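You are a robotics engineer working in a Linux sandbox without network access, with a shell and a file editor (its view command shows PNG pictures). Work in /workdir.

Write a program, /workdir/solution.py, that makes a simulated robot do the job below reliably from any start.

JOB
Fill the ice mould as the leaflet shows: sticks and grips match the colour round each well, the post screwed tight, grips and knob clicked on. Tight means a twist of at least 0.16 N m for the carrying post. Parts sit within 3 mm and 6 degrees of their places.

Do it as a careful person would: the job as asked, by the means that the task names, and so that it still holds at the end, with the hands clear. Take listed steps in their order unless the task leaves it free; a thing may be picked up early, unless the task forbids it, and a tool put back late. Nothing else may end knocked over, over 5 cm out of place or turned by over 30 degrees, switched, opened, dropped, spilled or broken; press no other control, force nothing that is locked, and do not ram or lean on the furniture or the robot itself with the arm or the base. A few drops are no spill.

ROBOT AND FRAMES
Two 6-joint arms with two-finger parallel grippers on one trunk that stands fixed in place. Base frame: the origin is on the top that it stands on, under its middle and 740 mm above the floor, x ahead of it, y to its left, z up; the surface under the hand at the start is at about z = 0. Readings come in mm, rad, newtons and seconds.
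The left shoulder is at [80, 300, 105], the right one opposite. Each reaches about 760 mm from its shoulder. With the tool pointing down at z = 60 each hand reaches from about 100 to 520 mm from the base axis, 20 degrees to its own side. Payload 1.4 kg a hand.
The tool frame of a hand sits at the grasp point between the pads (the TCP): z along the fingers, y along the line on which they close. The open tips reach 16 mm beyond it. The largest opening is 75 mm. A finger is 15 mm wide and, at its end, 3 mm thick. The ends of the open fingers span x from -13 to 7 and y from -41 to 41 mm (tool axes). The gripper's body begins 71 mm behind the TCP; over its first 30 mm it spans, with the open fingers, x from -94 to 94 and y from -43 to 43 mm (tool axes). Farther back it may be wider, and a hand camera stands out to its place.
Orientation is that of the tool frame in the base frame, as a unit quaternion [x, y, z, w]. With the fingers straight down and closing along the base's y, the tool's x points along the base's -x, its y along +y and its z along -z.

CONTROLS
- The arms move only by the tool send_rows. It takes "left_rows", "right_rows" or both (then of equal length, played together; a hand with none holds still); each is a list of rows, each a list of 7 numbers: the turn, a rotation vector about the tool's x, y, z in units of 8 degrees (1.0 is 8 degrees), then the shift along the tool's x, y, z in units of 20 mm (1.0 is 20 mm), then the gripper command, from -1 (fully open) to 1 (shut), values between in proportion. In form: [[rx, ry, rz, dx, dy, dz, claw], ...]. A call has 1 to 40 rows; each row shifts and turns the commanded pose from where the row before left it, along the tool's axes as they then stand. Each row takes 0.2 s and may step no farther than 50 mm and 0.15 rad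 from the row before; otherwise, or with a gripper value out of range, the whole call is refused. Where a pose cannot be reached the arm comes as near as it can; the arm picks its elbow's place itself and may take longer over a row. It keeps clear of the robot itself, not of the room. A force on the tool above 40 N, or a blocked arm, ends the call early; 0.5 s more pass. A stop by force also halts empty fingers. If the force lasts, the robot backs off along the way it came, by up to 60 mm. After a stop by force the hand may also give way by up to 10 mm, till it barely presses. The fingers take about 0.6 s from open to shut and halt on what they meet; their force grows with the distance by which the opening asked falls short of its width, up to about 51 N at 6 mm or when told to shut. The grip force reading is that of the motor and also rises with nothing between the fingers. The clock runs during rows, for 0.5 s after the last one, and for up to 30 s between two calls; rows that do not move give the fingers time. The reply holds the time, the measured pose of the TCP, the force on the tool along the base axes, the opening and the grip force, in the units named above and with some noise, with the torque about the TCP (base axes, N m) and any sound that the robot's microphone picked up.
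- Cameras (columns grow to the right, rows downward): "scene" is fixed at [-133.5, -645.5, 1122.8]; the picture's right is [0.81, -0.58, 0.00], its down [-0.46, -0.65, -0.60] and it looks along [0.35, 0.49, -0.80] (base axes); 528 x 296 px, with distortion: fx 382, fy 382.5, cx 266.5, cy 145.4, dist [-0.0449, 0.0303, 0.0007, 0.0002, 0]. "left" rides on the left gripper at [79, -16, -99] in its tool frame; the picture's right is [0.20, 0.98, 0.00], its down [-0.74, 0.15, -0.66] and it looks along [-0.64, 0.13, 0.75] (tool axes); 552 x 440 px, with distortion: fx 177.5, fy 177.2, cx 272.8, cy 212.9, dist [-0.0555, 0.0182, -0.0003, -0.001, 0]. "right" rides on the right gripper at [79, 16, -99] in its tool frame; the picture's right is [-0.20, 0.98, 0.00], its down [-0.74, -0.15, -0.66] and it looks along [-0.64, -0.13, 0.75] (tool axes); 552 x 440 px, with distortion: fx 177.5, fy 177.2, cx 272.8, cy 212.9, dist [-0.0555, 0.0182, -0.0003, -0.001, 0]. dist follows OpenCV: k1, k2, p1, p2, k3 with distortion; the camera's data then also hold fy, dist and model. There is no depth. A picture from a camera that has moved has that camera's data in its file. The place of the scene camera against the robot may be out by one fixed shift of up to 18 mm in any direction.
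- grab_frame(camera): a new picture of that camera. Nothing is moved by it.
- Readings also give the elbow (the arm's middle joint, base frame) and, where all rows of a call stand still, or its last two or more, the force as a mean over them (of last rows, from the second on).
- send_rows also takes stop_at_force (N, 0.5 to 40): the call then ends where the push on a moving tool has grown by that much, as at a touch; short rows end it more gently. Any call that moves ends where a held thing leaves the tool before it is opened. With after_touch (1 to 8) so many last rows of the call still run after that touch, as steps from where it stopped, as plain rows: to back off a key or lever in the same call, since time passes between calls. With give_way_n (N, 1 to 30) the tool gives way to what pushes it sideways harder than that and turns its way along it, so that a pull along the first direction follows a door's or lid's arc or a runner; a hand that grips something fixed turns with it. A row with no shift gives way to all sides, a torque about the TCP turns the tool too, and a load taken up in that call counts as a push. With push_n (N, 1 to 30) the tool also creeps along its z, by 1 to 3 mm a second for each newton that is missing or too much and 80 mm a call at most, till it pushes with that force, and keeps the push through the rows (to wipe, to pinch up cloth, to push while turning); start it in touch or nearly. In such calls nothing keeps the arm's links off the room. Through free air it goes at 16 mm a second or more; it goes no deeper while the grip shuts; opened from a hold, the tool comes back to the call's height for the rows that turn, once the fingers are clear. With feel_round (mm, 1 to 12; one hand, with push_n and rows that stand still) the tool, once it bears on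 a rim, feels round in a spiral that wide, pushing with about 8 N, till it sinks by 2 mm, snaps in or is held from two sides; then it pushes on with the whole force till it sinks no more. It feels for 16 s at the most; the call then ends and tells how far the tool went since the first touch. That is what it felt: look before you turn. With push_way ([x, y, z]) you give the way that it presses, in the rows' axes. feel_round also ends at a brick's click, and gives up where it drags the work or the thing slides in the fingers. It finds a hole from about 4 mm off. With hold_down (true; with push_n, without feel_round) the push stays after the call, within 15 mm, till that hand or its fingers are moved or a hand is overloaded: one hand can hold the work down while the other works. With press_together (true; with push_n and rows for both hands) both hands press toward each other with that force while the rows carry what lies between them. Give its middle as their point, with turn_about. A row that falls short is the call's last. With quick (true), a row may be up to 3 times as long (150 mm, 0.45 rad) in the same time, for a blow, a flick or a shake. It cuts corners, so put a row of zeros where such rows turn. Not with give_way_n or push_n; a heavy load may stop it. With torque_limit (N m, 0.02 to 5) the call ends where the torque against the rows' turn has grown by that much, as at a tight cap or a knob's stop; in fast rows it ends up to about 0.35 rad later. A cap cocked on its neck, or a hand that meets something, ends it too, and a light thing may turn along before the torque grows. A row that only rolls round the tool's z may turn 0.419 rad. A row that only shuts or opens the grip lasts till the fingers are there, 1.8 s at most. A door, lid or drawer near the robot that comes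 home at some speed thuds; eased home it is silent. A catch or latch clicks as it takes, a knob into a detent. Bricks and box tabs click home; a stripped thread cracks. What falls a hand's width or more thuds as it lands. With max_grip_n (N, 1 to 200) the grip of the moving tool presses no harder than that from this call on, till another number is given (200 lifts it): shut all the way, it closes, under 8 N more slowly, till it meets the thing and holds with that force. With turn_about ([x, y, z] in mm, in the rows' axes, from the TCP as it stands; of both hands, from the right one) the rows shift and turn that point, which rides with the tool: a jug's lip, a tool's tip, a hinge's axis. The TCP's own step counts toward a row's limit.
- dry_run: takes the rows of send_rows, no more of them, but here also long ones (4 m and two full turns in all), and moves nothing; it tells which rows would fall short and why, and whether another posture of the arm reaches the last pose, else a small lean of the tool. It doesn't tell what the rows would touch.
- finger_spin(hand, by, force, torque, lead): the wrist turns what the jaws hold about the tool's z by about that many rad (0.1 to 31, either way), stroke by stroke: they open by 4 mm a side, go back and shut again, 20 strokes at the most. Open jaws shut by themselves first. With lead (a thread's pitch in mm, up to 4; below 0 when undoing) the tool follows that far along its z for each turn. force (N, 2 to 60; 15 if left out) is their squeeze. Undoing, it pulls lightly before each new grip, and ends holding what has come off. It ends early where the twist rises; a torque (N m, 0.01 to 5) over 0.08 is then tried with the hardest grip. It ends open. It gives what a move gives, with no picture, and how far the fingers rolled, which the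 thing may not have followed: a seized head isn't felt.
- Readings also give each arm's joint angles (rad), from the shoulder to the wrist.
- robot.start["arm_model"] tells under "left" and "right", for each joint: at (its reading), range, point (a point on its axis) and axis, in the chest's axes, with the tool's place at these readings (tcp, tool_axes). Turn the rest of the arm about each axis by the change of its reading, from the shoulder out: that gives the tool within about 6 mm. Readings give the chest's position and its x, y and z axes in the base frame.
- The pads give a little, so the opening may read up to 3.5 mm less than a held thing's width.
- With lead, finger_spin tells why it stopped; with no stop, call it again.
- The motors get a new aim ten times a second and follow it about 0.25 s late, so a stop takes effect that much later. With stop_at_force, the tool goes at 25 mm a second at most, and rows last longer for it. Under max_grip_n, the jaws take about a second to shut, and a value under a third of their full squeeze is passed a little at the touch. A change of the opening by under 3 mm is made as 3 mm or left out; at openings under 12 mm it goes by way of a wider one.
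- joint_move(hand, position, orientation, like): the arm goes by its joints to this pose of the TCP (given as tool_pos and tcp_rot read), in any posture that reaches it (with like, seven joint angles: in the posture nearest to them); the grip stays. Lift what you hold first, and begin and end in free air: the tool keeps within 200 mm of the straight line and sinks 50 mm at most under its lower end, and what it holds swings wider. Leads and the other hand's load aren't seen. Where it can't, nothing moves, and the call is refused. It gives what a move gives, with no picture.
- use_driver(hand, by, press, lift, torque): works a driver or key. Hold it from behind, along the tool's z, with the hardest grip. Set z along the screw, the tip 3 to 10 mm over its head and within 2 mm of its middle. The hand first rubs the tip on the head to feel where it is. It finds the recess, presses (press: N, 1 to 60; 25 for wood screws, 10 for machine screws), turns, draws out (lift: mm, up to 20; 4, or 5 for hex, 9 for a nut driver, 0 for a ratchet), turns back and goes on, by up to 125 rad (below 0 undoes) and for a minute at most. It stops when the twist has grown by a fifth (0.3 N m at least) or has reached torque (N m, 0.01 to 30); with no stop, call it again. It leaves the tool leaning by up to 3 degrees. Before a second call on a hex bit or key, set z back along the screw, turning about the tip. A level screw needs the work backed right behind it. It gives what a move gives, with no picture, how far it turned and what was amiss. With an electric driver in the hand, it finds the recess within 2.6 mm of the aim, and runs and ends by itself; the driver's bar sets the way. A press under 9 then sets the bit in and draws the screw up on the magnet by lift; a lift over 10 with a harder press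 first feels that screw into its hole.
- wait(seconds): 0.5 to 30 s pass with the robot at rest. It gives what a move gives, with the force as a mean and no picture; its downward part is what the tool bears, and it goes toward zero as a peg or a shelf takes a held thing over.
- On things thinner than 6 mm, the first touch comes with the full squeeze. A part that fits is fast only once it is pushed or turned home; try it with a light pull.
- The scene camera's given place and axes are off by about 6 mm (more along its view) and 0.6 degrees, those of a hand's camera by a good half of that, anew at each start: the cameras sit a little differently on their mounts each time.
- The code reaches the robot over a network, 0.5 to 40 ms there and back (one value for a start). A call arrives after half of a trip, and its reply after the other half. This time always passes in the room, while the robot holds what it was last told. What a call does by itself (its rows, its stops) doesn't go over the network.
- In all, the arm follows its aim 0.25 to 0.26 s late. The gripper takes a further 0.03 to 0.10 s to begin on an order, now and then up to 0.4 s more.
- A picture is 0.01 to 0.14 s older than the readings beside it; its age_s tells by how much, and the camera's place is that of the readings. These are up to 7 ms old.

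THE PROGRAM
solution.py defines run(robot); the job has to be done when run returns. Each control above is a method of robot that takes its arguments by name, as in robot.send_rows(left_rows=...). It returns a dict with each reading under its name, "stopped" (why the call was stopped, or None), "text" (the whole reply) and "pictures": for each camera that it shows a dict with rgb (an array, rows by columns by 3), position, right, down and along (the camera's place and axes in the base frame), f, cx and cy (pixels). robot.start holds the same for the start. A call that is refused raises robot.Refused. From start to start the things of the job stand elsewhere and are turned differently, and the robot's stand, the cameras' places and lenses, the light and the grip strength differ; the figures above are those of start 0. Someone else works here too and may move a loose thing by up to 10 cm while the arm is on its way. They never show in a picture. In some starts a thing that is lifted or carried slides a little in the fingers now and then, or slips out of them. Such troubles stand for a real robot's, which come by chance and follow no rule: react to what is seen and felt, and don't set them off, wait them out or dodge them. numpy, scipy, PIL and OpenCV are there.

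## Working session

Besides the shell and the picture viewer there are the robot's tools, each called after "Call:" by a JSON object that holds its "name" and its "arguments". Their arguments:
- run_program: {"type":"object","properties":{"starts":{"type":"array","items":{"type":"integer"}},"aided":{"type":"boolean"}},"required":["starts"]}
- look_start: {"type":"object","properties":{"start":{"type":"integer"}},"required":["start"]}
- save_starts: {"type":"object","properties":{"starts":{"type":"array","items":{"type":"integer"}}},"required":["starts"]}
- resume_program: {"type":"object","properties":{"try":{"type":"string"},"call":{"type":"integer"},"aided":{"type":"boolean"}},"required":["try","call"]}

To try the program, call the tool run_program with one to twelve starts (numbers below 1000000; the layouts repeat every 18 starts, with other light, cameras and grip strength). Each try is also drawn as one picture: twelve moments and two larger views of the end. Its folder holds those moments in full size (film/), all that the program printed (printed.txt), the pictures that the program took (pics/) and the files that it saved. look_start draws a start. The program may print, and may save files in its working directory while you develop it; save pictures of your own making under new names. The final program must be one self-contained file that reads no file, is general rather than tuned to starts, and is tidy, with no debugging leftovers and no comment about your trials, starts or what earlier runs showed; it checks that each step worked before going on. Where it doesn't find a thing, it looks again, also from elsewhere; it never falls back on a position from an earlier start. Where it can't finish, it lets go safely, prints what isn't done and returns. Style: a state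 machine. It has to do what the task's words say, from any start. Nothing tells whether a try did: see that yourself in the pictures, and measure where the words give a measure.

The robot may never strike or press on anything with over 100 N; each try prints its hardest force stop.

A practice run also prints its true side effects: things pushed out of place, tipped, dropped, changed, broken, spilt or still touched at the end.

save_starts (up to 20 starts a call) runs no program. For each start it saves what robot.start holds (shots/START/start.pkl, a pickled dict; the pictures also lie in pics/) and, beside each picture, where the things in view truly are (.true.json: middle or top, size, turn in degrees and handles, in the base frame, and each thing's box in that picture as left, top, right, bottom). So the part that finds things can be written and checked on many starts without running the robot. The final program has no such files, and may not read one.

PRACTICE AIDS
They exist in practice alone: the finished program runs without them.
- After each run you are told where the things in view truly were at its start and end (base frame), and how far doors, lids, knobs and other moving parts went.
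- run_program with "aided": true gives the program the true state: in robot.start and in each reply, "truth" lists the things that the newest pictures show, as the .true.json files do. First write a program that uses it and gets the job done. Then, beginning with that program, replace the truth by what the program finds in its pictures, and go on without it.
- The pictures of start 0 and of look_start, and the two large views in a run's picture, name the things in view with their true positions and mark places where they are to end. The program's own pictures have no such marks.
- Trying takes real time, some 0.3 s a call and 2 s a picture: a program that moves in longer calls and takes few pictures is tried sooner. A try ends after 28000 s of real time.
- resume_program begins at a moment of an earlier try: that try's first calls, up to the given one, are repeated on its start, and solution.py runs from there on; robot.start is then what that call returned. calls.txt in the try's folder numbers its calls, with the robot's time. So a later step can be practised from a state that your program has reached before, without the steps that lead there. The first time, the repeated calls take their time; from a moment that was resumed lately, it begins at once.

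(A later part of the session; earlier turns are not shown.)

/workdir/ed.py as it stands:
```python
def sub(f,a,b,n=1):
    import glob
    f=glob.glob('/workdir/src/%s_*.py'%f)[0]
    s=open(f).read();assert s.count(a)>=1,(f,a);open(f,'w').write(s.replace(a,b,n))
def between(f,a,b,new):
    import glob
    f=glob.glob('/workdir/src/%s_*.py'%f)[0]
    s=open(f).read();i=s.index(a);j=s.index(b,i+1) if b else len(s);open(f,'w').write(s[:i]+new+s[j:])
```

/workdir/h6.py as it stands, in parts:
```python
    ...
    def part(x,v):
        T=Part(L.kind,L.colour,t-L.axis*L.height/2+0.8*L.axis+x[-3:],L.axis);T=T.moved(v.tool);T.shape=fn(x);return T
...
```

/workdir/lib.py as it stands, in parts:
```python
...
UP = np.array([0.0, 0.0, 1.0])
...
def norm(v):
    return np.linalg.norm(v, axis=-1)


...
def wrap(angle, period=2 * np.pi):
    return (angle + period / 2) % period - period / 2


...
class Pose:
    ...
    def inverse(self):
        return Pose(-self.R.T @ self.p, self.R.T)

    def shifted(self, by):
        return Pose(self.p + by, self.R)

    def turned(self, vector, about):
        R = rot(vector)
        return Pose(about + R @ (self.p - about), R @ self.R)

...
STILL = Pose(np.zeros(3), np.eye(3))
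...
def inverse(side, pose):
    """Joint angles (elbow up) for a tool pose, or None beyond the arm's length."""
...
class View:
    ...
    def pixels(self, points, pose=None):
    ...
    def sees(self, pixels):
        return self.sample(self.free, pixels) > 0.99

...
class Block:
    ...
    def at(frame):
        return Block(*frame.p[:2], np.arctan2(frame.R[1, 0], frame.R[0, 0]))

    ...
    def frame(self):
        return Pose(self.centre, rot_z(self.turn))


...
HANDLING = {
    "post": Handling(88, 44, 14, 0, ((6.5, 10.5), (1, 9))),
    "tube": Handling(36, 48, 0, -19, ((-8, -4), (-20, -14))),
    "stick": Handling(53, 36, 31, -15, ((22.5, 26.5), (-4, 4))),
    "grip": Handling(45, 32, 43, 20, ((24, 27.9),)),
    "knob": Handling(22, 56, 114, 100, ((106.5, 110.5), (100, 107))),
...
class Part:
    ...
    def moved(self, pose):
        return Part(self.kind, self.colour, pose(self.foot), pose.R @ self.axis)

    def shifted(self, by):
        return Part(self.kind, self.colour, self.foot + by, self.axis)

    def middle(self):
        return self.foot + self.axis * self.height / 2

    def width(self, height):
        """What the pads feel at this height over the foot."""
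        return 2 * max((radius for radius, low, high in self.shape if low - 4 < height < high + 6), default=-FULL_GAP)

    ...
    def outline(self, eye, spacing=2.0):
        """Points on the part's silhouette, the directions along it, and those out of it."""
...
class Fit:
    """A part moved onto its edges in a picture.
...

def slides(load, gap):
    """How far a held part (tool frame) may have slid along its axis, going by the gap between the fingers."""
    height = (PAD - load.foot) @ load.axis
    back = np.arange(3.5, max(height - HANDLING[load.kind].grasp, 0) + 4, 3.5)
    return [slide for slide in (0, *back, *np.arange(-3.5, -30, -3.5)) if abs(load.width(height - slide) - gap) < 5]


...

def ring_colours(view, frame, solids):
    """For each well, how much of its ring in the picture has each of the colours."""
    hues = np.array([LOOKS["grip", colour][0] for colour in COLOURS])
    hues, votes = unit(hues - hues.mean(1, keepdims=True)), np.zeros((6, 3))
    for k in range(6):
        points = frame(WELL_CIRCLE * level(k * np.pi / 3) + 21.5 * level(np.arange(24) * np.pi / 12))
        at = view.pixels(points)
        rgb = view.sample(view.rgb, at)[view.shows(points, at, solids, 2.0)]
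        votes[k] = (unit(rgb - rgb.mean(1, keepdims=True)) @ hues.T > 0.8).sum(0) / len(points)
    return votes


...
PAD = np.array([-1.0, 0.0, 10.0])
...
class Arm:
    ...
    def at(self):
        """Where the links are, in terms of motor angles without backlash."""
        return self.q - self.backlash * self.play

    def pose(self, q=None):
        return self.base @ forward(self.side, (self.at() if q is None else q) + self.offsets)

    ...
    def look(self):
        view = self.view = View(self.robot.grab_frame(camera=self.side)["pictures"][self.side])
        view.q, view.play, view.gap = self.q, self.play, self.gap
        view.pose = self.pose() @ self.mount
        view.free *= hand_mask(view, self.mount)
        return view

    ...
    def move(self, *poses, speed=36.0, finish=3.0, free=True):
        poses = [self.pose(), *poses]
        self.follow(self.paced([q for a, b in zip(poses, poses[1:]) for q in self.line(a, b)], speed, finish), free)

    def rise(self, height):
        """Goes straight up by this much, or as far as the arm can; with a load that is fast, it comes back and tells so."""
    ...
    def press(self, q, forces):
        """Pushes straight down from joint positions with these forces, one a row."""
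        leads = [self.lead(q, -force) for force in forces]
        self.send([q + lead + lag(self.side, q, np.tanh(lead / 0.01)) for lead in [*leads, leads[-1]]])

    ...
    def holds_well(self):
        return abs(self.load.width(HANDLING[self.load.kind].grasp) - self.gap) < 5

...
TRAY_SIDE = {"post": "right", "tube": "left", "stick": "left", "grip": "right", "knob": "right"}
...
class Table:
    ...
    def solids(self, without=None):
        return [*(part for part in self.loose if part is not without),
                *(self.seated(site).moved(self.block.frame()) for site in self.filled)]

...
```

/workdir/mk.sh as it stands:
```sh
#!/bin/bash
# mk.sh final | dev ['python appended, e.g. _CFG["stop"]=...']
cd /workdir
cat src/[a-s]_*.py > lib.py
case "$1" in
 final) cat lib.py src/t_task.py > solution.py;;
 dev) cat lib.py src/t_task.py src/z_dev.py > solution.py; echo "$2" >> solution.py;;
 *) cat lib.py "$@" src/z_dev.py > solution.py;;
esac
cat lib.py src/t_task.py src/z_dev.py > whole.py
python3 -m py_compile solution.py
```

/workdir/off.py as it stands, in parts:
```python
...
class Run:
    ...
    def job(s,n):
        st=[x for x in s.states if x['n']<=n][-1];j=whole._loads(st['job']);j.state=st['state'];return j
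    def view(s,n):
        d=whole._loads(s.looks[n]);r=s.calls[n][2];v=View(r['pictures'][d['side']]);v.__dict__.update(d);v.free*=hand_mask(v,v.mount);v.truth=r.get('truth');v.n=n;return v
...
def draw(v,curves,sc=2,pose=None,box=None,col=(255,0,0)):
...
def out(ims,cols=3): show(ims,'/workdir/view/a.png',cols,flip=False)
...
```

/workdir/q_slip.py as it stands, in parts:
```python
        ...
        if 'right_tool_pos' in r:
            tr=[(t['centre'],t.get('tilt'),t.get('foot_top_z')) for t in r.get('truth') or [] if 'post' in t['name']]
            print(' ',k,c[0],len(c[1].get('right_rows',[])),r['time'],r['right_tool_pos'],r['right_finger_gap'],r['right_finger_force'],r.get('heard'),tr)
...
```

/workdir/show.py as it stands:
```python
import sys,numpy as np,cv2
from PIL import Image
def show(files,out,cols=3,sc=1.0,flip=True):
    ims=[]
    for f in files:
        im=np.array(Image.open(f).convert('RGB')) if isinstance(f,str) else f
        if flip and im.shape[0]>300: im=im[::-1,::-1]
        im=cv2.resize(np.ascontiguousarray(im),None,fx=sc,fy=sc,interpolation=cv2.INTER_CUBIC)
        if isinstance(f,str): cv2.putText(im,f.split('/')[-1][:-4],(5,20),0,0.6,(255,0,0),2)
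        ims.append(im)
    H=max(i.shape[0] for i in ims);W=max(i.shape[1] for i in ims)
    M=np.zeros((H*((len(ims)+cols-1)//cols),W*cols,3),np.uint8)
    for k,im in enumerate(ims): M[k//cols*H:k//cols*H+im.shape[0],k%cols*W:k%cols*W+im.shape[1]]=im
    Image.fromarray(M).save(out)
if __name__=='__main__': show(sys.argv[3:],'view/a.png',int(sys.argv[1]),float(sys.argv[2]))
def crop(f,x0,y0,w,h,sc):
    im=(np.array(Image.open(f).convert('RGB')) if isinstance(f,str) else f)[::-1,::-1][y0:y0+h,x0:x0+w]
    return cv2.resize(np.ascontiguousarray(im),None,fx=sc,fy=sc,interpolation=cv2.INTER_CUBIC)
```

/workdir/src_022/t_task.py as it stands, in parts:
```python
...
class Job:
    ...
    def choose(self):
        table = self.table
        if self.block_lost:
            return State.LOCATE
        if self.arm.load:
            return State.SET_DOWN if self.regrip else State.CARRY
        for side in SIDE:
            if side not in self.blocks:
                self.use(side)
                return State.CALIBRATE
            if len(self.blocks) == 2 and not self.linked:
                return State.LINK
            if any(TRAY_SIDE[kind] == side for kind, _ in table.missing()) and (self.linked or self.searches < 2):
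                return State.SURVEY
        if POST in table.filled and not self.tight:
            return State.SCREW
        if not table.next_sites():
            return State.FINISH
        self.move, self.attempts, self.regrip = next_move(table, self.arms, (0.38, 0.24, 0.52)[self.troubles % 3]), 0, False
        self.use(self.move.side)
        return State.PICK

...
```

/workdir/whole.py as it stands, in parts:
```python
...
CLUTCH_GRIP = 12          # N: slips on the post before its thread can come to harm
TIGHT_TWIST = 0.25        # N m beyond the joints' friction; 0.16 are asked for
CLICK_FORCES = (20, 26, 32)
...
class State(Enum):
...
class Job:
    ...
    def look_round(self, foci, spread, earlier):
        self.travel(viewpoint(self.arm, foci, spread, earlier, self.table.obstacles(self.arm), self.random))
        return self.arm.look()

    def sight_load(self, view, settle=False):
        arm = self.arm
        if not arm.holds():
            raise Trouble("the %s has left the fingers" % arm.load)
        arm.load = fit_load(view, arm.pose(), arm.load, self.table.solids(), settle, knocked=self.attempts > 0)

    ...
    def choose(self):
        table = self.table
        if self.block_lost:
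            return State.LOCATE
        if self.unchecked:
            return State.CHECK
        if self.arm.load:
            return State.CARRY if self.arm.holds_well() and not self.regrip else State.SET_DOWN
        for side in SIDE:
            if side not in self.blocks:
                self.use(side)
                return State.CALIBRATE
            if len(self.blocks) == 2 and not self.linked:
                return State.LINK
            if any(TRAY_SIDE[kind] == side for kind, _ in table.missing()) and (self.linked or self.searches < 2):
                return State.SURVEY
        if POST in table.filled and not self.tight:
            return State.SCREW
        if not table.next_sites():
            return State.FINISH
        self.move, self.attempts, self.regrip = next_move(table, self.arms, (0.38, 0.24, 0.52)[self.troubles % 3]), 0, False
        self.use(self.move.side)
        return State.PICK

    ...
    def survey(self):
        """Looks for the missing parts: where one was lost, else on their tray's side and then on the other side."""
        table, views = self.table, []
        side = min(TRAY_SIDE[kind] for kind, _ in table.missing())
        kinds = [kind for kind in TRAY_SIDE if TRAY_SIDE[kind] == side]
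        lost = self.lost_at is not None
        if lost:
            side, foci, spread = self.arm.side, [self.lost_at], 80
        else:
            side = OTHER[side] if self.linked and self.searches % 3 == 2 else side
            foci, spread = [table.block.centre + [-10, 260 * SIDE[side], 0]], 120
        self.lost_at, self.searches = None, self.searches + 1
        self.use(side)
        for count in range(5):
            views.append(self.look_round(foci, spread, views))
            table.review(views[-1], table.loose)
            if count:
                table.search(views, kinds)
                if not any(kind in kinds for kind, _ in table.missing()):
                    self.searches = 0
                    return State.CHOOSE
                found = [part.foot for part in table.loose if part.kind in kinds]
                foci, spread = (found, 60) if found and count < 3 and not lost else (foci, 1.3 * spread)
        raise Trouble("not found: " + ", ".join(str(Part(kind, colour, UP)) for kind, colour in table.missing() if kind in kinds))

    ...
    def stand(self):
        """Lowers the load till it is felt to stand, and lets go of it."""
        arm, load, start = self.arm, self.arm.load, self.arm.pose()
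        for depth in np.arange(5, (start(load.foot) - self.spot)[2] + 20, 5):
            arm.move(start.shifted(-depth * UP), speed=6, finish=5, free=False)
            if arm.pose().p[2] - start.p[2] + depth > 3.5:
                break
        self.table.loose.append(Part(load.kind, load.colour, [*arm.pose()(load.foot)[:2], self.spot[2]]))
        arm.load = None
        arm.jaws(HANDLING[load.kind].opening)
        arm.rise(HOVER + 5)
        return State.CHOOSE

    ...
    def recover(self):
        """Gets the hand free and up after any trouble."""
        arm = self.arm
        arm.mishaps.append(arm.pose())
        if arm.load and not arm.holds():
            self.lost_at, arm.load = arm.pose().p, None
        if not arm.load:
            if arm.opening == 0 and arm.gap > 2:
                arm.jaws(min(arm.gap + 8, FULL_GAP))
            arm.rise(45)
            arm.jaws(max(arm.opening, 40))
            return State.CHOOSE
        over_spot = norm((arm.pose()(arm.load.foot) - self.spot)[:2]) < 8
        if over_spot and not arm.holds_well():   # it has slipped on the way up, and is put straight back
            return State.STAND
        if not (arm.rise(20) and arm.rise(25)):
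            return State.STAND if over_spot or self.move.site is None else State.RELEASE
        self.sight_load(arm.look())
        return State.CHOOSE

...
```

```bash
cd /workdir && python3 - <<'E'
from ed import *
sub('t','''        self.lost_at, self.searches = None, self.searches + 1
''','''        over_tray = not lost and side == TRAY_SIDE[kinds[0]]
        self.lost_at, self.searches = None, self.searches + 1
''')
sub('t','''if found and count < 3 and not lost else''','''if found and count < 3 and over_tray else''')
sub('t','''            return State.CARRY if self.arm.holds_well() and not self.regrip else State.SET_DOWN''','''            return State.SET_DOWN if self.regrip else State.CARRY''')
sub('t','''        over_spot = norm((arm.pose()(arm.load.foot) - self.spot)[:2]) < 8
        if over_spot and not arm.holds_well():   # it has slipped on the way up, and is put straight back
            return State.STAND
        if not (arm.rise(20) and arm.rise(25)):
''','''        if not (arm.rise(20) and arm.rise(25)):
            over_spot = norm((arm.pose()(arm.load.foot) - self.spot)[:2]) < 8
''')
sub('t','''knocked=self.attempts > 0)''','''knocked=self.attempts > 0 or not arm.holds_well())''')
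E
sed -i 's/^\(.*\)setdefault(k,v)$/\1setdefault(k,v)/' src/z_dev.py
./mk.sh dev '_CFG["stop"]=lambda j,s:j.robot.t>330 or j.troubles>5 or s is State.SCREW;_CFG["resume"]=("022_start44",71)'
```

```text
(no output)
```

Call:
{"name": "resume_program", "arguments": {"try": "022_start44", "call": 71, "aided": true}}

```text
start 44: the program ran to its end; ended at 231 s after 85 calls; force stops 0; side effects: none; picture: runs/027_start44/film.png
truly, at the start (base frame, mm): freezer block middle [393.0, -128.0, 22.0], turned -89.0 degrees; mould tube middle [262.0, 185.0, 29.0], turned -90.0 degrees; cucumber stick middle [397.0, 35.0, 34.0], turned -90.0 degrees; carrot stick middle [397.0, 185.0, 34.0], turned -90.0 degrees; mould tube middle [262.0, 35.0, 29.0], turned -90.0 degrees; beetroot stick middle [457.0, 110.0, 34.0], turned -90.0 degrees; mould tube middle [322.0, 185.0, 29.0], turned -90.0 degrees; cucumber stick middle [457.0, 185.0, 34.0], turned -90.0 degrees; mould tube middle [322.0, 110.0, 29.0], turned -90.0 degrees; carrot stick middle [457.0, 35.0, 34.0], turned -90.0 degrees; mould tube middle [322.0, 35.0, 29.0], turned -90.0 degrees; beetroot stick middle [397.0, 110.0, 34.0], turned -90.0 degrees; carrying post middle [442.0, -358.0, 61.0], turned -86.0 degrees; carrying knob middle [448.0, -453.0, 20.0], turned -86.0 degrees; green grip middle [325.0, -416.0, 29.0], turned -86.0 degrees; orange grip middle [271.0, -495.0, 29.0], turned -86.0 degrees
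truly, at the end (base frame, mm): freezer block middle [393.0, -128.0, 22.0], turned -89.0 degrees; mould tube middle [262.0, 185.0, 29.0], turned -90.0 degrees; cucumber stick middle [397.0, 35.0, 34.0], turned -90.0 degrees; mould tube middle [262.0, 110.0, 29.0], turned -90.0 degrees; carrot stick middle [397.0, 185.0, 34.0], turned -90.0 degrees; beetroot stick middle [457.0, 110.0, 34.0], turned -90.0 degrees; mould tube middle [322.0, 185.0, 29.0], turned -90.0 degrees; cucumber stick middle [457.0, 185.0, 34.0], turned -90.0 degrees; mould tube middle [322.0, 110.0, 29.0], turned -90.0 degrees; carrot stick middle [457.0, 35.0, 34.0], turned -90.0 degrees; mould tube middle [322.0, 35.0, 29.0], turned -90.0 degrees; beetroot stick middle [397.0, 110.0, 34.0], turned -90.0 degrees; carrying knob middle [448.0, -453.0, 20.0], turned -86.0 degrees; green grip middle [325.0, -416.0, 29.0], turned -86.0 degrees; orange grip middle [271.0, -495.0, 29.0], turned -86.0 degrees; purple grip middle [260.0, -345.0, 29.0], turned -86.0 degrees
LOWER: the right arm was held up: stopped in row 5 (right hand): the held thing left the tool; the commanded pose is now the measured one
SURVEY: not found: post
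SURVEY: not found: post
SURVEY: not found: post
SURVEY: not found: post
real 191 s, cpu 20 s, 156 calls, sim 231 s
```

```bash
cd /workdir && head -50 runs/027_start44/log.txt | cut -c1-200
```

```text
#71 t=0 RECOVER 
      #72 follow* err [0.23 0.09 2.18] rot 8 F [-8.5  1.6 -5.9] T [-0.04 -0.12  0.03] gap 9.9
      #73 follow* err [-0.18  0.19  1.71] rot 7 F [-8.9  1.  -7.2] T [ 0.   -0.1   0.01] gap 9.9
      load moved along -25.4 across 0.3 y -2.3 pivot 0.0
#74 t=110 CARRY 
#76 t=114 ALIGN 
      #77 sight dblock [0.77 0.2  0.77] tilt [-1. -3.] offset [-1.97  0.82 34.63] true-seen [-3.64 -0.57 -5.41] tilt 6
      #79 sight dblock [ 0.15 -0.32  0.46] tilt [-2. -2.] offset [-0.89 -1.07 21.66] true-seen [-3.67 -0.45 -5.11] tilt 6
      #80 follow err [ 0.38 -0.38  4.06] rot 11 F [6.6 3.2 4. ] T [ 0.01  0.15 -0.04] gap 9.9
      #81 sight dblock [-0.12  0.22  0.05] tilt [-1. -0.] offset [ 1.35  0.81 24.51] true-seen [-4.53 -1.04 -6.57] tilt 6
      #83 sight dblock [-0.04 -0.19  0.39] tilt [-2. -2.] offset [-1.68  1.09 19.75] true-seen [-3.02 -0.73 -5.14] tilt 6
#83 t=118 LOWER 
   #84 send_rows: stopped in row 5 (right hand): the held thing left the tool; the commanded pose is now the measured one ['stopped in row 5 (right hand): the held thing left the tool; the commanded p
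LOWER: the right arm was held up: stopped in row 5 (right hand): the held thing left the tool; the commanded pose is now the measured one
#84 t=120 RECOVER 
      #85 follow* err [ 0.73 -0.32  0.21] rot 6 F [-7.6 -3.2 -6.8] T [ 0.05 -0.13  0.02] gap 0.0
      #86 jaws (40,) gap 40.1 moved [ 0.26 -0.79  0.11] F [-7.8 -2.6 -6.4] T [ 0.   -0.13  0.  ]
#86 t=123 SURVEY 
      #88 follow err [-2.17 -0.07 -3.98] rot 9 F [-2.2 -3.  -0.1] T [0.02 0.12 0.11] gap 40.1
SURVEY: not found: post
#101 t=143 RECOVER 
      #102 follow* err [-0.18 -0.13 -0.61] rot 4 F [-6.5 -6.4 -7.6] T [ 0.07 -0.09  0.  ] gap 40.1
      #103 jaws (40,) gap 40.1 moved [-0.3  -0.27  0.3 ] F [-6.6 -6.4 -6.6] T [ 0.06 -0.09 -0.03]
#103 t=147 SURVEY 
      #114 follow err [-9.09  3.64 -0.87] rot 37 F [-7.5  0.7 -4.5] T [0.15 0.09 0.1 ] gap 40.1
      #117 follow err [ 7.79 -6.72  1.22] rot 41 F [ 2.9 -1.5  3.4] T [-0.12 -0.05 -0.08] gap 40.1
SURVEY: not found: post
#118 t=171 RECOVER 
      #119 follow* err [-0.61  0.48  0.01] rot 4 F [-1.9  2.8 -5.4] T [-0.15 -0.08  0.01] gap 40.1
      #120 jaws (40,) gap 40.1 moved [-0.25  0.24 -0.02] F [-1.9  3.1 -5.5] T [-0.11 -0.09 -0.02]
#120 t=174 SURVEY 
SURVEY: not found: post
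#137 t=202 RECOVER 
      #138 follow* err [ 0.62 -0.17 -1.1 ] rot 3 F [-7.1 -3.1 -7.8] T [ 0.03 -0.16  0.04] gap 75.1
      #139 jaws (75.0,) gap 75.1 moved [-0.35 -0.11 -0.01] F [-7.8 -3.5 -7.6] T [ 0.05 -0.13  0.04]
#139 t=205 SURVEY 
      #152 follow err [-5.37  0.65 -0.53] rot 22 F [-8.5  4.7 -5.1] T [ 0.08 -0.01  0.11] gap 40.1
SURVEY: not found: post
#156 t=231 RECOVER 
```

```bash
cd /workdir && cat > q_col.py <<'E'
from off import *
R=Run('027_start44');ims=[]
R0=Run('022_start44')
def crop(v,p,w,cur=[]):
    c=v.pixels(np.array(p,float));im=draw(v,cur,420/w,box=(c[0],c[1],w,w),col=(255,0,0));cv2.putText(im,'%d'%v.n,(3,14),0,.5,(255,255,0));return im
p=R0.job(70).move.part.foot
for n in (67,69): ims.append(crop(R0.view(n),p+[0,0,30],120))
ims.append(crop(R.view(74),p+[0,0,30],120))
print(sorted(R.looks))
L=[(norm(R.view(n).pose.p-p),n) for n in R.looks if n>86 and R.view(n).sees(R.view(n).pixels(p))];print(sorted(L))
for _,n in sorted(L)[:3]: ims.append(crop(R.view(n),p+[0,0,5],60))
out(ims,3)
E
python3 q_col.py
```

```text
[74, 77, 79, 81, 83, 89, 92, 95, 98, 101, 106, 109, 112, 115, 118, 125, 128, 131, 134, 137, 144, 147, 150, 153, 156]
[(np.float64(290.4036381040606), 144), (np.float64(302.00997771740316), 109), (np.float64(323.1612190268528), 106), (np.float64(329.2301980919101), 147), (np.float64(371.78183719432235), 89), (np.float64(382.66386899827796), 156), (np.float64(394.8449749219023), 150), (np.float64(422.3362671294338), 95), (np.float64(425.9132626933708), 112), (np.float64(453.27413651043355), 101), (np.float64(478.57726657618804), 98), (np.float64(548.1527216044589), 131), (np.float64(653.5742983606899), 134), (np.float64(663.0292641045196), 128)]
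```

View /workdir/view/a.png

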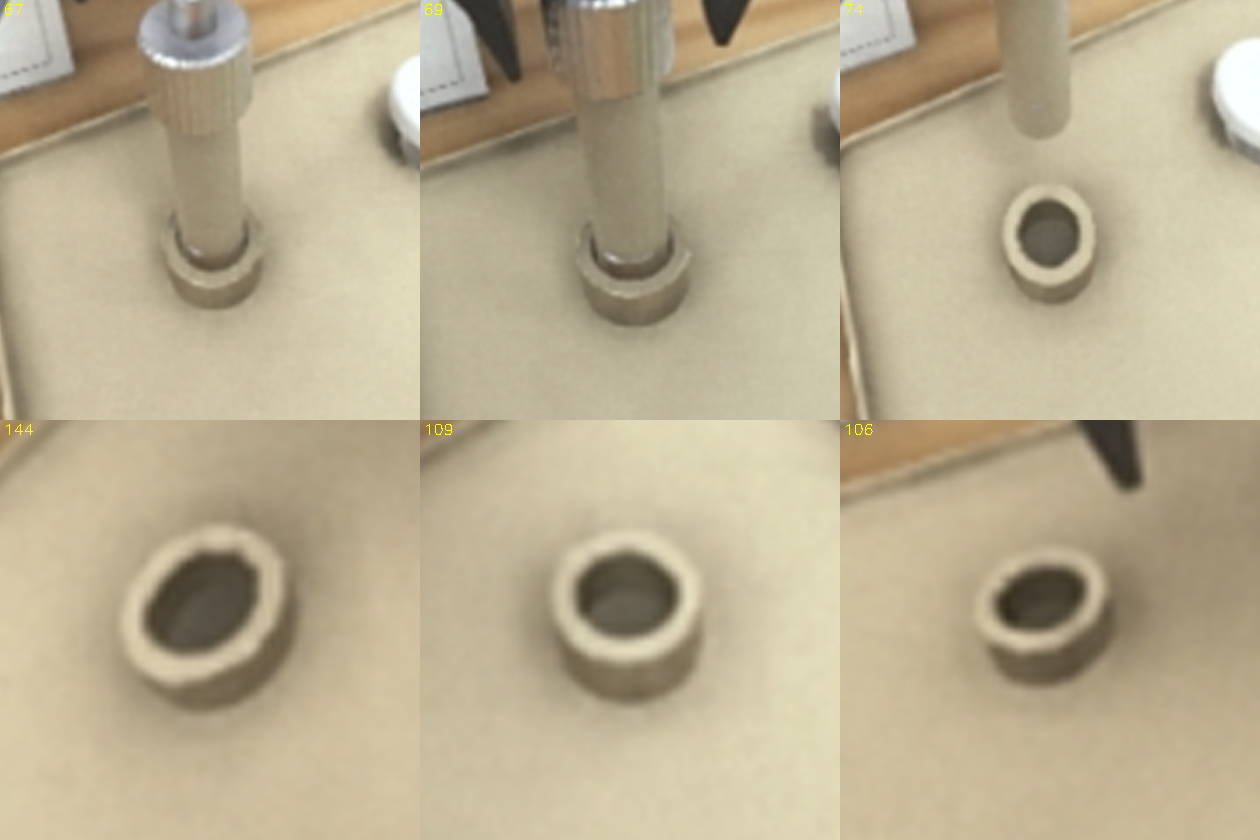

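```bash
cd /workdir && cat > q_stud.py <<'E'
from off import *
R=Run('027_start44');load0=R.job(71).arm.load;ims=[]
for n in (74,77,79,83):
    v=R.view(n);j=R.job(n-1);tool=v.tool;jaws=tool.R[:,1];pad=tool(PAD);part=load0.moved(tool)
    B=j.table.block;b=[t for t in R.calls[77][2]['truth'] if 'block' in t['name']][0];tb=Block(*b['centre'][:2],B.turn+wrap(np.radians(b['yaw']+120)-B.turn,np.pi/3));G=B.frame()@tb.frame().inverse()
    t=[t for t in v.truth if 'post' in t['name']][0];tc=G(np.array(t['centre'],float))
    res=[]
    for sl in (-21,-24.5,-28,-31.5):
        for a in (0,.06,-.06,.12,-.12):
            p=part.shifted(sl*part.axis).moved(STILL.turned(a*jaws,pad))
            mv=np.vstack([np.array([np.cross(jaws,p.axis),jaws,p.axis]).T,np.zeros((3,3))])
            mv=np.column_stack([mv*[1.5,.6,1.5],0.05*np.r_[np.cross(jaws,p.middle()-pad),jaws],0.02*np.r_[np.cross(mv[:3,0],p.middle()-pad),mv[:3,0]]])
            f=Fit(v,p,mv,j.table.solids());res.append((f.agreed,f.ends_agreed,sl,a,f))
    res.sort(key=lambda r:-r[0]-r[1]);print(n,'tilt',t['tilt'])
    for r in res[:4]:
        p=r[4].part;print('   %.2f %.2f'%r[:2],r[2:4],'err',p.middle()-tc,'axis',np.degrees(p.axis[:2]),'slide %.1f'%(88-(pad-p.foot)@p.axis))
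    p=res[0][4].part;c=v.pixels(p.middle());ims.append(draw(v,[p.outline(v.pose.p,5)[0]],3,box=(c[0],c[1],105,200),col=(255,0,0)))
out(ims,4)
E
python3 q_stud.py
```

```text
74 tilt 7
   0.77 0.85 (-31.5, 0) err [ 4.09 -1.75 -0.5 ] axis [-5.69  2.12] slide -29.2
   0.78 0.82 (-31.5, -0.06) err [ 3.89 -1.64 -0.2 ] axis [-5.76  2.2 ] slide -28.8
   0.71 0.82 (-21, 0.06) err [ 1.27 -0.9  13.35] axis [0.52 0.28] slide -15.4
   0.70 0.77 (-21, 0) err [ 1.15 -0.87 13.41] axis [0.39 0.31] slide -15.3
77 tilt 6
   0.89 0.83 (-31.5, 0) err [ 4.33  0.65 -3.04] axis [-5.25 -2.14] slide -29.9
   0.68 0.88 (-21, -0.12) err [ 6.82  1.89 12.5 ] axis [-3.52 -0.95] slide -14.8
   0.81 0.74 (-31.5, 0.06) err [ 2.05 -0.12 -3.68] axis [-2.57 -1.25] slide -30.7
   0.70 0.75 (-31.5, -0.12) err [10.74  3.15 -2.45] axis [-9.05 -3.03] slide -30.0
79 tilt 6
   0.81 0.88 (-31.5, -0.06) err [ 4.68  0.63 -3.58] axis [-5.31 -1.58] slide -30.2
   0.80 0.87 (-31.5, 0) err [ 4.79  0.67 -3.72] axis [-5.27 -1.56] slide -30.3
   0.70 0.86 (-21, -0.12) err [ 6.88  1.83 11.96] axis [-3.64 -0.46] slide -15.0
   0.67 0.78 (-21, -0.06) err [ 7.    1.98 12.09] axis [-3.41 -0.26] slide -14.9
83 tilt 6
   0.80 0.84 (-31.5, 0) err [ 3.94  0.97 -3.53] axis [-5.25 -1.53] slide -30.2
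   0.81 0.83 (-31.5, -0.06) err [ 3.88  0.96 -3.44] axis [-5.28 -1.53] slide -30.1
   0.78 0.77 (-31.5, 0.06) err [ 1.96  0.36 -4.17] axis [-2.9  -0.65] slide -30.9
   0.64 0.82 (-21, -0.06) err [ 5.99  2.02 12.3 ] axis [-3.39 -0.52] slide -14.7
```

View /workdir/view/a.png

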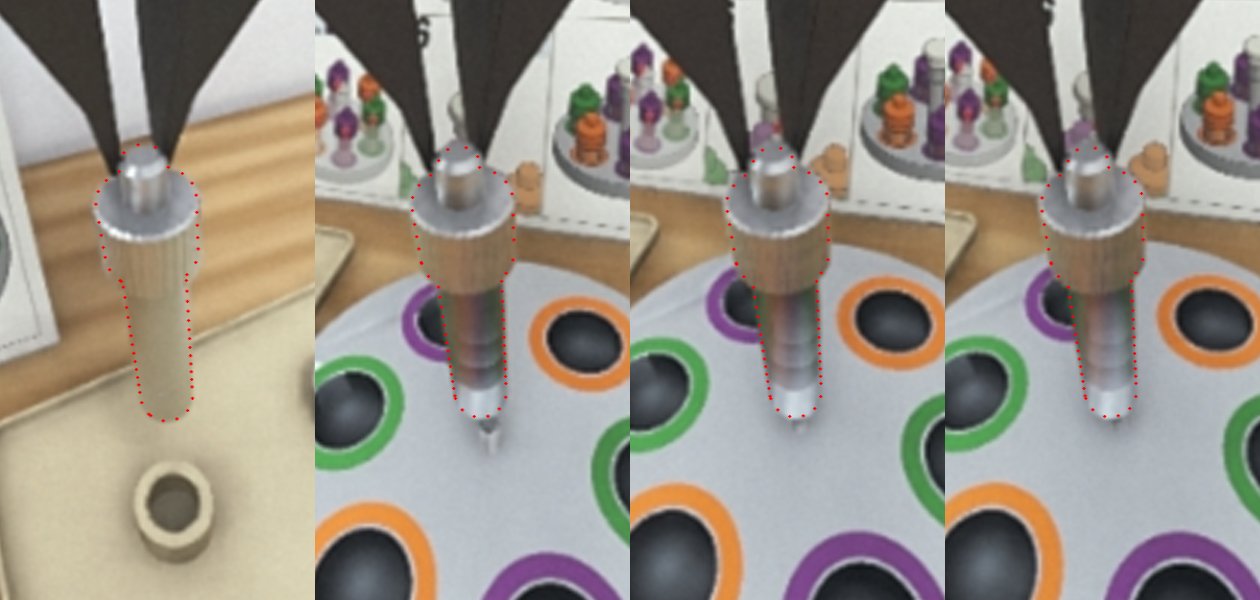

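```bash
cd /workdir && python3 - <<'E'
from ed import *
between('c','def slides(load, gap):','def ring_colours','''def fills(load, gap, slide=0.0):
    """Whether a held part (tool frame), slid so far along its axis, is as wide as the gap between the fingers."""
    return abs(load.width((PAD - load.foot) @ load.axis - slide) - gap) < 5


def slides(load, gap):
    """How far a held part may have slid along its axis."""
    back = np.arange(3.5, max((PAD - load.foot) @ load.axis - HANDLING[load.kind].grasp, 0) + 4, 3.5)
    return [slide for slide in (0, *back, *np.arange(-3.5, -33, -3.5)) if fills(load, gap, slide)]


def fit_load(view, tool, load, solids, settle, knocked):
    """The held part (tool frame): as it was, unless the picture shows clearly that it has slid or swivelled.

    With settle, a good fit close by is taken as well; a part that has been knocked is readily believed to have swivelled."""
    part, jaws, pad = load.moved(tool), tool.R[:, 1], tool(PAD)

    def fit(slide, angle, spread):
        """The spread is that across the pads, toward one of them, along the axis, and of the turns about the first two."""
        start = part.shifted(slide * part.axis).moved(STILL.turned(angle * jaws, pad))
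        across = np.cross(jaws, start.axis)
        moves = [[*way, 0, 0, 0] for way in (across, jaws, start.axis)]
        moves += [[*np.cross(way, start.middle() - pad), *way] for way in (across, jaws)]
        return Fit(view, start, np.transpose(moves) * spread, solids)

    def in_hand(fit):
        return fit.part.moved(tool.inverse())

    if not fills(load, view.gap):   # it has slipped on to a thinner end, and may hang askew
        fits = [fit(slide, angle, [1.5, 0.6, 1.5, 0.02, 0.05]) for slide in slides(load, view.gap) for angle in (0, 0.06, -0.06)]
        return in_hand(max(fits, key=lambda fit: (fit.agreed + fit.ends_agreed) * fills(in_hand(fit), view.gap)))
    fits = [fit(slide, 0, [1.3 if settle else 0.6, 0.4, 1.2, 0, 0]) for slide in slides(load, view.gap)]
    stay, best = fits[0], max(fits, key=lambda fit: fit.ends_agreed * (fit.shown > 0.33))
    if best.shown > 0.33 and best.ends_agreed > max(0.5, stay.ends_agreed + 0.25):
        return in_hand(best)
    if settle:
        return in_hand(stay) if stay.agreed > 0.62 else load
    best = max((fit(0, angle, [0.3, 0.4, 1.0, 0, 0.05]) for angle in (0, 0.06, -0.06)), key=lambda fit: fit.agreed)
    needed = max(0.75, stay.agreed + (-0.02 if knocked else 0.2))
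    return in_hand(best) if best.shown > 0.48 and best.agreed > needed and norm(best.part.foot - part.foot) > 1.2 else load


''')
sub('t','''            return State.SET_DOWN if self.regrip else State.CARRY''','''            return State.CARRY if self.arm.holds_well() and not self.regrip else State.SET_DOWN''')
sub('t','''knocked=self.attempts > 0 or not arm.holds_well())''','''knocked=self.attempts > 0)''')
sub('t','''        for depth in np.arange(5, (start(load.foot) - self.spot)[2] + 20, 5):
            arm.move(start.shifted(-depth * UP), speed=6, finish=5, free=False)
            if arm.pose().p[2] - start.p[2] + depth > 3.5:
                break
''','''        with suppress(Trouble):   # a load that is barely held may leave the fingers as it lands
            for depth in np.arange(5, (start(load.foot) - self.spot)[2] + 20, 5):
                arm.move(start.shifted(-depth * UP), speed=6, finish=5, free=False)
                if arm.pose().p[2] - start.p[2] + depth > 3.5:
                    break
''')
E
./mk.sh dev '_CFG["stop"]=lambda j,s:j.robot.t>330 or j.troubles>3 or s is State.SCREW;_CFG["resume"]=("022_start44",71)'
```

```text
(no output)
```

Call:
{"name": "resume_program", "arguments": {"try": "022_start44", "call": 71, "aided": true}}

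```text
start 44: the program ran to its end; ended at 163 s after 39 calls; force stops 0; side effects: none; picture: runs/028_start44/film.png
truly, at the start (base frame, mm): freezer block middle [393.0, -128.0, 22.0], turned -89.0 degrees; mould tube middle [262.0, 185.0, 29.0], turned -90.0 degrees; cucumber stick middle [397.0, 35.0, 34.0], turned -90.0 degrees; carrot stick middle [397.0, 185.0, 34.0], turned -90.0 degrees; mould tube middle [262.0, 35.0, 29.0], turned -90.0 degrees; beetroot stick middle [457.0, 110.0, 34.0], turned -90.0 degrees; mould tube middle [322.0, 185.0, 29.0], turned -90.0 degrees; cucumber stick middle [457.0, 185.0, 34.0], turned -90.0 degrees; mould tube middle [322.0, 110.0, 29.0], turned -90.0 degrees; carrot stick middle [457.0, 35.0, 34.0], turned -90.0 degrees; mould tube middle [322.0, 35.0, 29.0], turned -90.0 degrees; beetroot stick middle [397.0, 110.0, 34.0], turned -90.0 degrees; carrying post middle [442.0, -358.0, 61.0], turned -86.0 degrees; carrying knob middle [448.0, -453.0, 20.0], turned -86.0 degrees; green grip middle [325.0, -416.0, 29.0], turned -86.0 degrees; orange grip middle [271.0, -495.0, 29.0], turned -86.0 degrees
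truly, at the end (base frame, mm): freezer block middle [393.0, -128.0, 22.0], turned -89.0 degrees; mould tube middle [262.0, 185.0, 29.0], turned -90.0 degrees; cucumber stick middle [397.0, 35.0, 34.0], turned -90.0 degrees; mould tube middle [262.0, 110.0, 29.0], turned -90.0 degrees; carrot stick middle [397.0, 185.0, 34.0], turned -90.0 degrees; beetroot stick middle [457.0, 110.0, 34.0], turned -90.0 degrees; mould tube middle [322.0, 185.0, 29.0], turned -90.0 degrees; mould tube middle [322.0, 110.0, 29.0], turned -90.0 degrees; carrot stick middle [457.0, 35.0, 34.0], turned -90.0 degrees; mould tube middle [322.0, 35.0, 29.0], turned -90.0 degrees; beetroot stick middle [397.0, 110.0, 34.0], turned -90.0 degrees; carrying post middle [358.0, -126.0, 41.0], turned 143.0 degrees; carrying knob middle [448.0, -453.0, 20.0], turned -86.0 degrees; green grip middle [325.0, -416.0, 29.0], turned -86.0 degrees; orange grip middle [271.0, -495.0, 29.0], turned -86.0 degrees; purple grip middle [260.0, -345.0, 29.0], turned -86.0 degrees
SET_DOWN: the right arm was held up: stopped in row 11 (right hand): the held thing left the tool; the commanded pose is now the measured one
SURVEY: not found: post
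SURVEY: not found: post
real 96 s, cpu 10 s, 110 calls, sim 163 s
```

```bash
cd /workdir && head -44 runs/028_start44/log.txt | cut -c1-200
```

```text
#71 t=0 RECOVER 
      #72 follow* err [0.23 0.09 2.18] rot 8 F [-8.5  1.6 -5.9] T [-0.04 -0.12  0.03] gap 9.9
      #73 follow* err [-0.09  0.17  1.55] rot 7 F [-8.6  0.8 -6.8] T [ 0.   -0.1   0.02] gap 9.9
      load moved along -31.5 across 5.0 y -3.4 pivot -4.1
#74 t=110 SET_DOWN 
   #76 send_rows: stopped in row 11 (right hand): the held thing left the tool; the commanded pose is now the measured one ['stopped in row 11 (right hand): the held thing left the tool; the commanded
SET_DOWN: the right arm was held up: stopped in row 11 (right hand): the held thing left the tool; the commanded pose is now the measured one
#76 t=114 RECOVER 
      #77 follow* err [-1.37 -0.2  -0.05] rot 5 F [-7.2 -4.  -7.6] T [ 0.04 -0.09 -0.01] gap 0.0
      #78 jaws (40,) gap 40.1 moved [-0.55 -0.15  0.31] F [-7.8 -4.8 -7.7] T [ 0.09 -0.08  0.01]
#78 t=117 SURVEY 
SURVEY: not found: post
#93 t=138 RECOVER 
      #94 follow* err [1.46 1.02 0.8 ] rot 4 F [-3.6 -1.  -6.1] T [ 0.12 -0.07 -0.04] gap 40.1
      #95 jaws (40,) gap 40.1 moved [-0.26 -0.18  0.05] F [-2.8 -1.8 -6.1] T [ 0.11 -0.04 -0.07]
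#95 t=141 SURVEY 
SURVEY: not found: post
#110 t=163 RECOVER 
```

```bash
cd /workdir && python3 - <<'E'
from ed import *
sub('t','''        if not (arm.rise(20) and arm.rise(25)):
            over_spot = norm((arm.pose()(arm.load.foot) - self.spot)[:2]) < 8
''','''        over_spot = norm((arm.pose()(arm.load.foot) - self.spot)[:2]) < 8
        if over_spot and not arm.holds_well():   # it has slipped back onto its place: a loose grip slides down on it again
            with suppress(Trouble):
                arm.jaws(0, LOOSE_GRIP)
                arm.move(arm.pose().shifted(-12 * UP), speed=4, free=False)
            arm.jaws(0)
        if not (arm.rise(20) and arm.rise(25)):
''')
sub('t','''TIGHT_TWIST =''','''LOOSE_GRIP = 4            # N: keeps a part from toppling, but slides along it
TIGHT_TWIST =''')
E
./mk.sh dev '_CFG["stop"]=lambda j,s:j.robot.t>330 or j.troubles>2 or s is State.SCREW;_CFG["resume"]=("022_start44",71)'
```

```text
(no output)
```

Call:
{"name": "resume_program", "arguments": {"try": "022_start44", "call": 71, "aided": true}}

```text
start 44: the program ran to its end; ended at 160 s after 37 calls; force stops 0; side effects: none; picture: runs/029_start44/film.png
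truly, at the start (base frame, mm): freezer block middle [393.0, -128.0, 22.0], turned -89.0 degrees; mould tube middle [262.0, 185.0, 29.0], turned -90.0 degrees; cucumber stick middle [397.0, 35.0, 34.0], turned -90.0 degrees; carrot stick middle [397.0, 185.0, 34.0], turned -90.0 degrees; mould tube middle [262.0, 35.0, 29.0], turned -90.0 degrees; beetroot stick middle [457.0, 110.0, 34.0], turned -90.0 degrees; mould tube middle [322.0, 185.0, 29.0], turned -90.0 degrees; cucumber stick middle [457.0, 185.0, 34.0], turned -90.0 degrees; mould tube middle [322.0, 110.0, 29.0], turned -90.0 degrees; carrot stick middle [457.0, 35.0, 34.0], turned -90.0 degrees; mould tube middle [322.0, 35.0, 29.0], turned -90.0 degrees; beetroot stick middle [397.0, 110.0, 34.0], turned -90.0 degrees; carrying post middle [442.0, -358.0, 61.0], turned -86.0 degrees; carrying knob middle [448.0, -453.0, 20.0], turned -86.0 degrees; green grip middle [325.0, -416.0, 29.0], turned -86.0 degrees; orange grip middle [271.0, -495.0, 29.0], turned -86.0 degrees
truly, at the end (base frame, mm): freezer block middle [393.0, -128.0, 22.0], turned -89.0 degrees; mould tube middle [262.0, 185.0, 29.0], turned -90.0 degrees; cucumber stick middle [397.0, 35.0, 34.0], turned -90.0 degrees; mould tube middle [262.0, 110.0, 29.0], turned -90.0 degrees; carrot stick middle [397.0, 185.0, 34.0], turned -90.0 degrees; mould tube middle [262.0, 35.0, 29.0], turned -90.0 degrees; beetroot stick middle [457.0, 110.0, 34.0], turned -90.0 degrees; mould tube middle [322.0, 185.0, 29.0], turned -90.0 degrees; cucumber stick middle [457.0, 185.0, 34.0], turned -90.0 degrees; mould tube middle [322.0, 110.0, 29.0], turned -90.0 degrees; carrot stick middle [457.0, 35.0, 34.0], turned -90.0 degrees; mould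 tube middle [322.0, 35.0, 29.0], turned -90.0 degrees; beetroot stick middle [397.0, 110.0, 34.0], turned -90.0 degrees; carrying post middle [261.0, -49.0, 13.0], turned 120.0 degrees; carrying knob middle [448.0, -453.0, 20.0], turned -86.0 degrees; green grip middle [325.0, -416.0, 29.0], turned -86.0 degrees
PICK: the post isn't where it was
SURVEY: not found: post
real 97 s, cpu 7 s, 108 calls, sim 160 s
```

```bash
cd /workdir && head -44 runs/029_start44/log.txt | cut -c1-200
```

```text
#71 t=0 RECOVER 
      #72 jaws (0, 4) gap 10.9 moved [-0.07  0.08 -0.07] F [ 0.4 -0.4  0.7] T [-0.02  0.    0.03]
      #73 follow* err [ 5.21 -0.79 11.89] rot 40 F [ 8.3 -1.1  5. ] T [0.   0.12 0.  ] gap 10.9
      #74 jaws (0,) gap 9.9 moved [-0.    0.08 -0.09] F [ 7.7 -1.5  4.4] T [0.03 0.14 0.  ]
      #75 follow* err [ 0.31 -0.38  2.12] rot 8 F [-8.7  1.4 -5.5] T [-0.01 -0.13  0.02] gap 9.9
      #76 follow* err [ 1.51 -0.44  1.88] rot 6 F [-8.1  1.2 -7.3] T [ 0.01 -0.12 -0.03] gap 9.9
      load moved along -31.5 across -5.5 y -3.4 pivot 1.1
#77 t=113 SET_DOWN 
#81 t=118 STAND 
      #82 follow* err [-0.08 -0.12  0.56] rot 1 F [7.9 4.7 4.5] T [-0.08  0.1  -0.02] gap 9.9
      #83 follow* err [-0.31 -0.31  1.08] rot 2 F [6.9 3.1 2.5] T [-0.09  0.12  0.02] gap 9.9
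   #84 send_rows: stopped in row 2 (right hand): the held thing left the tool; the commanded pose is now the measured one ['stopped in row 2 (right hand): the held thing left the tool; the commanded p
      #85 jaws (44,) gap 43.9 moved [0. 0. 0.] F [ 0.2 -0.4 -0.4] T [ 0.   -0.03  0.03]
      #86 follow* err [ 0.54 -0.15 -0.31] rot 7 F [-7.6 -2.4 -5.6] T [ 0.11 -0.14  0.01] gap 43.9
#88 t=129 PICK left post at [ 383.44 -107.17   30.  ] -> Site(kind='post', well=None) merit 12 lean 34
      fit[pick] post shown 1.00 agreed 0.26 moved [-0.62  1.17  0.54]
PICK: the post isn't where it was
#91 t=137 RECOVER 
      #92 follow* err [ 2.07 -1.62 -0.39] rot 5 F [-7.6  8.1 -6.9] T [-0.09 -0.12  0.03] gap 43.9
      #93 jaws (44,) gap 43.9 moved [0.08 0.01 0.  ] F [-6.7  7.8 -5.3] T [-0.1  -0.09  0.  ]
#93 t=140 SURVEY 
      #98 follow err [ 2.3  -3.27  1.72] rot 13 F [-10.5   7.9  -8.2] T [-0.02 -0.07  0.13] gap 43.9
      fit[review] orange stick shown 1.00 agreed 0.43 moved [ 0.69 -2.42  0.1 ]
SURVEY: not found: post
#108 t=160 RECOVER 
```

```bash
cd /workdir && python3 - <<'E'
from ed import *
sub('t','''                arm.move(arm.pose().shifted(-12 * UP), speed=4, free=False)
''','''                arm.look()
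                q = arm.at()
                for f in (4, 8, 12, 16):
                    arm.press(q, [f])
                    arm.look()
''')
E
./mk.sh dev '_CFG["stop"]=lambda j,s:j.robot.t>330 or j.troubles>2 or s is State.SET_DOWN;_CFG["resume"]=("022_start44",71)'
```

```text
(no output)
```

Call:
{"name": "resume_program", "arguments": {"try": "022_start44", "call": 71, "aided": true}}

```text
start 44: the program ran to its end; ended at 137 s after 24 calls; force stops 0; side effects: none; picture: runs/030_start44/film.png
truly, at the start (base frame, mm): freezer block middle [393.0, -128.0, 22.0], turned -89.0 degrees; mould tube middle [262.0, 185.0, 29.0], turned -90.0 degrees; cucumber stick middle [397.0, 35.0, 34.0], turned -90.0 degrees; carrot stick middle [397.0, 185.0, 34.0], turned -90.0 degrees; mould tube middle [262.0, 35.0, 29.0], turned -90.0 degrees; beetroot stick middle [457.0, 110.0, 34.0], turned -90.0 degrees; mould tube middle [322.0, 185.0, 29.0], turned -90.0 degrees; cucumber stick middle [457.0, 185.0, 34.0], turned -90.0 degrees; mould tube middle [322.0, 110.0, 29.0], turned -90.0 degrees; carrot stick middle [457.0, 35.0, 34.0], turned -90.0 degrees; mould tube middle [322.0, 35.0, 29.0], turned -90.0 degrees; beetroot stick middle [397.0, 110.0, 34.0], turned -90.0 degrees; carrying post middle [442.0, -358.0, 61.0], turned -86.0 degrees; carrying knob middle [448.0, -453.0, 20.0], turned -86.0 degrees; green grip middle [325.0, -416.0, 29.0], turned -86.0 degrees; orange grip middle [271.0, -495.0, 29.0], turned -86.0 degrees
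truly, at the end (base frame, mm): freezer block middle [393.0, -128.0, 22.0], turned -89.0 degrees; mould tube middle [262.0, 185.0, 29.0], turned -90.0 degrees; cucumber stick middle [397.0, 35.0, 34.0], turned -90.0 degrees; mould tube middle [262.0, 110.0, 29.0], turned -90.0 degrees; carrot stick middle [397.0, 185.0, 34.0], turned -90.0 degrees; mould tube middle [262.0, 35.0, 29.0], turned -90.0 degrees; beetroot stick middle [457.0, 110.0, 34.0], turned -90.0 degrees; mould tube middle [322.0, 185.0, 29.0], turned -90.0 degrees; cucumber stick middle [457.0, 185.0, 34.0], turned -90.0 degrees; mould tube middle [322.0, 110.0, 29.0], turned -90.0 degrees; carrot stick middle [457.0, 35.0, 34.0], turned -90.0 degrees; mould tube middle [322.0, 35.0, 29.0], turned -90.0 degrees; beetroot stick middle [397.0, 110.0, 34.0], turned -90.0 degrees; carrying post middle [391.0, -328.0, 23.0], turned -126.0 degrees; carrying knob middle [448.0, -453.0, 20.0], turned -86.0 degrees; green grip middle [325.0, -416.0, 29.0], turned -86.0 degrees
RECOVER: the post has left the fingers
SURVEY: not found: post
real 49 s, cpu 5 s, 95 calls, sim 137 s
```

```bash
cd /workdir && head -44 runs/030_start44/log.txt | cut -c1-200; cat > v6.py <<'E'
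from off import *
R=Run(sys.argv[1]);ims=[]
for n in (list(map(int,sys.argv[2].split(','))) if len(sys.argv)>2 else sorted(R.looks))[:8]:
    v=R.view(n);c=v.pixels(v.tool([20,0,55.]));im=draw(v,[],2.6,box=(c[0],c[1],80,170));cv2.putText(im,'%d'%n,(3,14),0,.5,(255,255,0));ims.append(im)
    print(n,v.tool(PAD),[(t['centre'],t['tilt'],t['foot_top_z']) for t in v.truth or [] if 'post' in t['name']])
out(ims,len(ims))
E
python3 v6.py 030_start44
```

```text
#71 t=0 RECOVER 
      #72 jaws (0, 4) gap 10.9 moved [-0.07  0.08 -0.07] F [ 0.4 -0.4  0.7] T [-0.02  0.    0.03]
   #74 send_rows: stopped in row 2 (right hand): the held thing left the tool; the commanded pose is now the measured one ['stopped in row 2 (right hand): the held thing left the tool; the commanded p
      #75 jaws (0,) gap 0.0 moved [-0.22 -0.16  0.09] F [0.2 0.5 0.1] T [0.01 0.02 0.01]
      #76 follow* err [ 2.41 -0.7   3.08] rot 16 F [-6.7  0.8 -3.8] T [-0.01 -0.14 -0.07] gap 0.0
      #77 follow* err [ 3.28 -0.46  5.52] rot 23 F [-9.6  1.8 -6.1] T [-0.01 -0.13 -0.02] gap 0.0
RECOVER: the post has left the fingers
#78 t=112 RECOVER 
      #79 follow* err [0.83 0.16 0.48] rot 6 F [-10.    1.5  -7.8] T [-0.03 -0.11  0.03] gap 0.0
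      #80 jaws (40,) gap 40.1 moved [-0.37  0.01  0.31] F [-10.3   1.7  -7.7] T [ 0.02 -0.12 -0.03]
#80 t=115 SURVEY 
SURVEY: not found: post
#95 t=137 RECOVER 
73 [ 448.67 -363.68  134.72] [([444.0, -361.0, 75.0], 6, [17.0, 133.0])]
78 [ 447.26 -363.2   176.2 ] [([391.0, -328.0, 23.0], 97, [-3.0, 49.0])]
83 [ 404.97 -343.32  177.03] [([391.0, -328.0, 23.0], 97, [-3.0, 49.0])]
86 [ 385.05 -295.01  225.71] [([391.0, -328.0, 23.0], 97, [-3.0, 49.0])]
89 [ 293.5  -361.3   200.74] [([391.0, -328.0, 23.0], 97, [-3.0, 49.0])]
92 [ 360.32 -415.47  179.14] [([391.0, -328.0, 23.0], 97, [-3.0, 49.0])]
95 [ 308.26 -198.6   145.09] [([391.0, -328.0, 23.0], 97, [-3.0, 49.0])]
```

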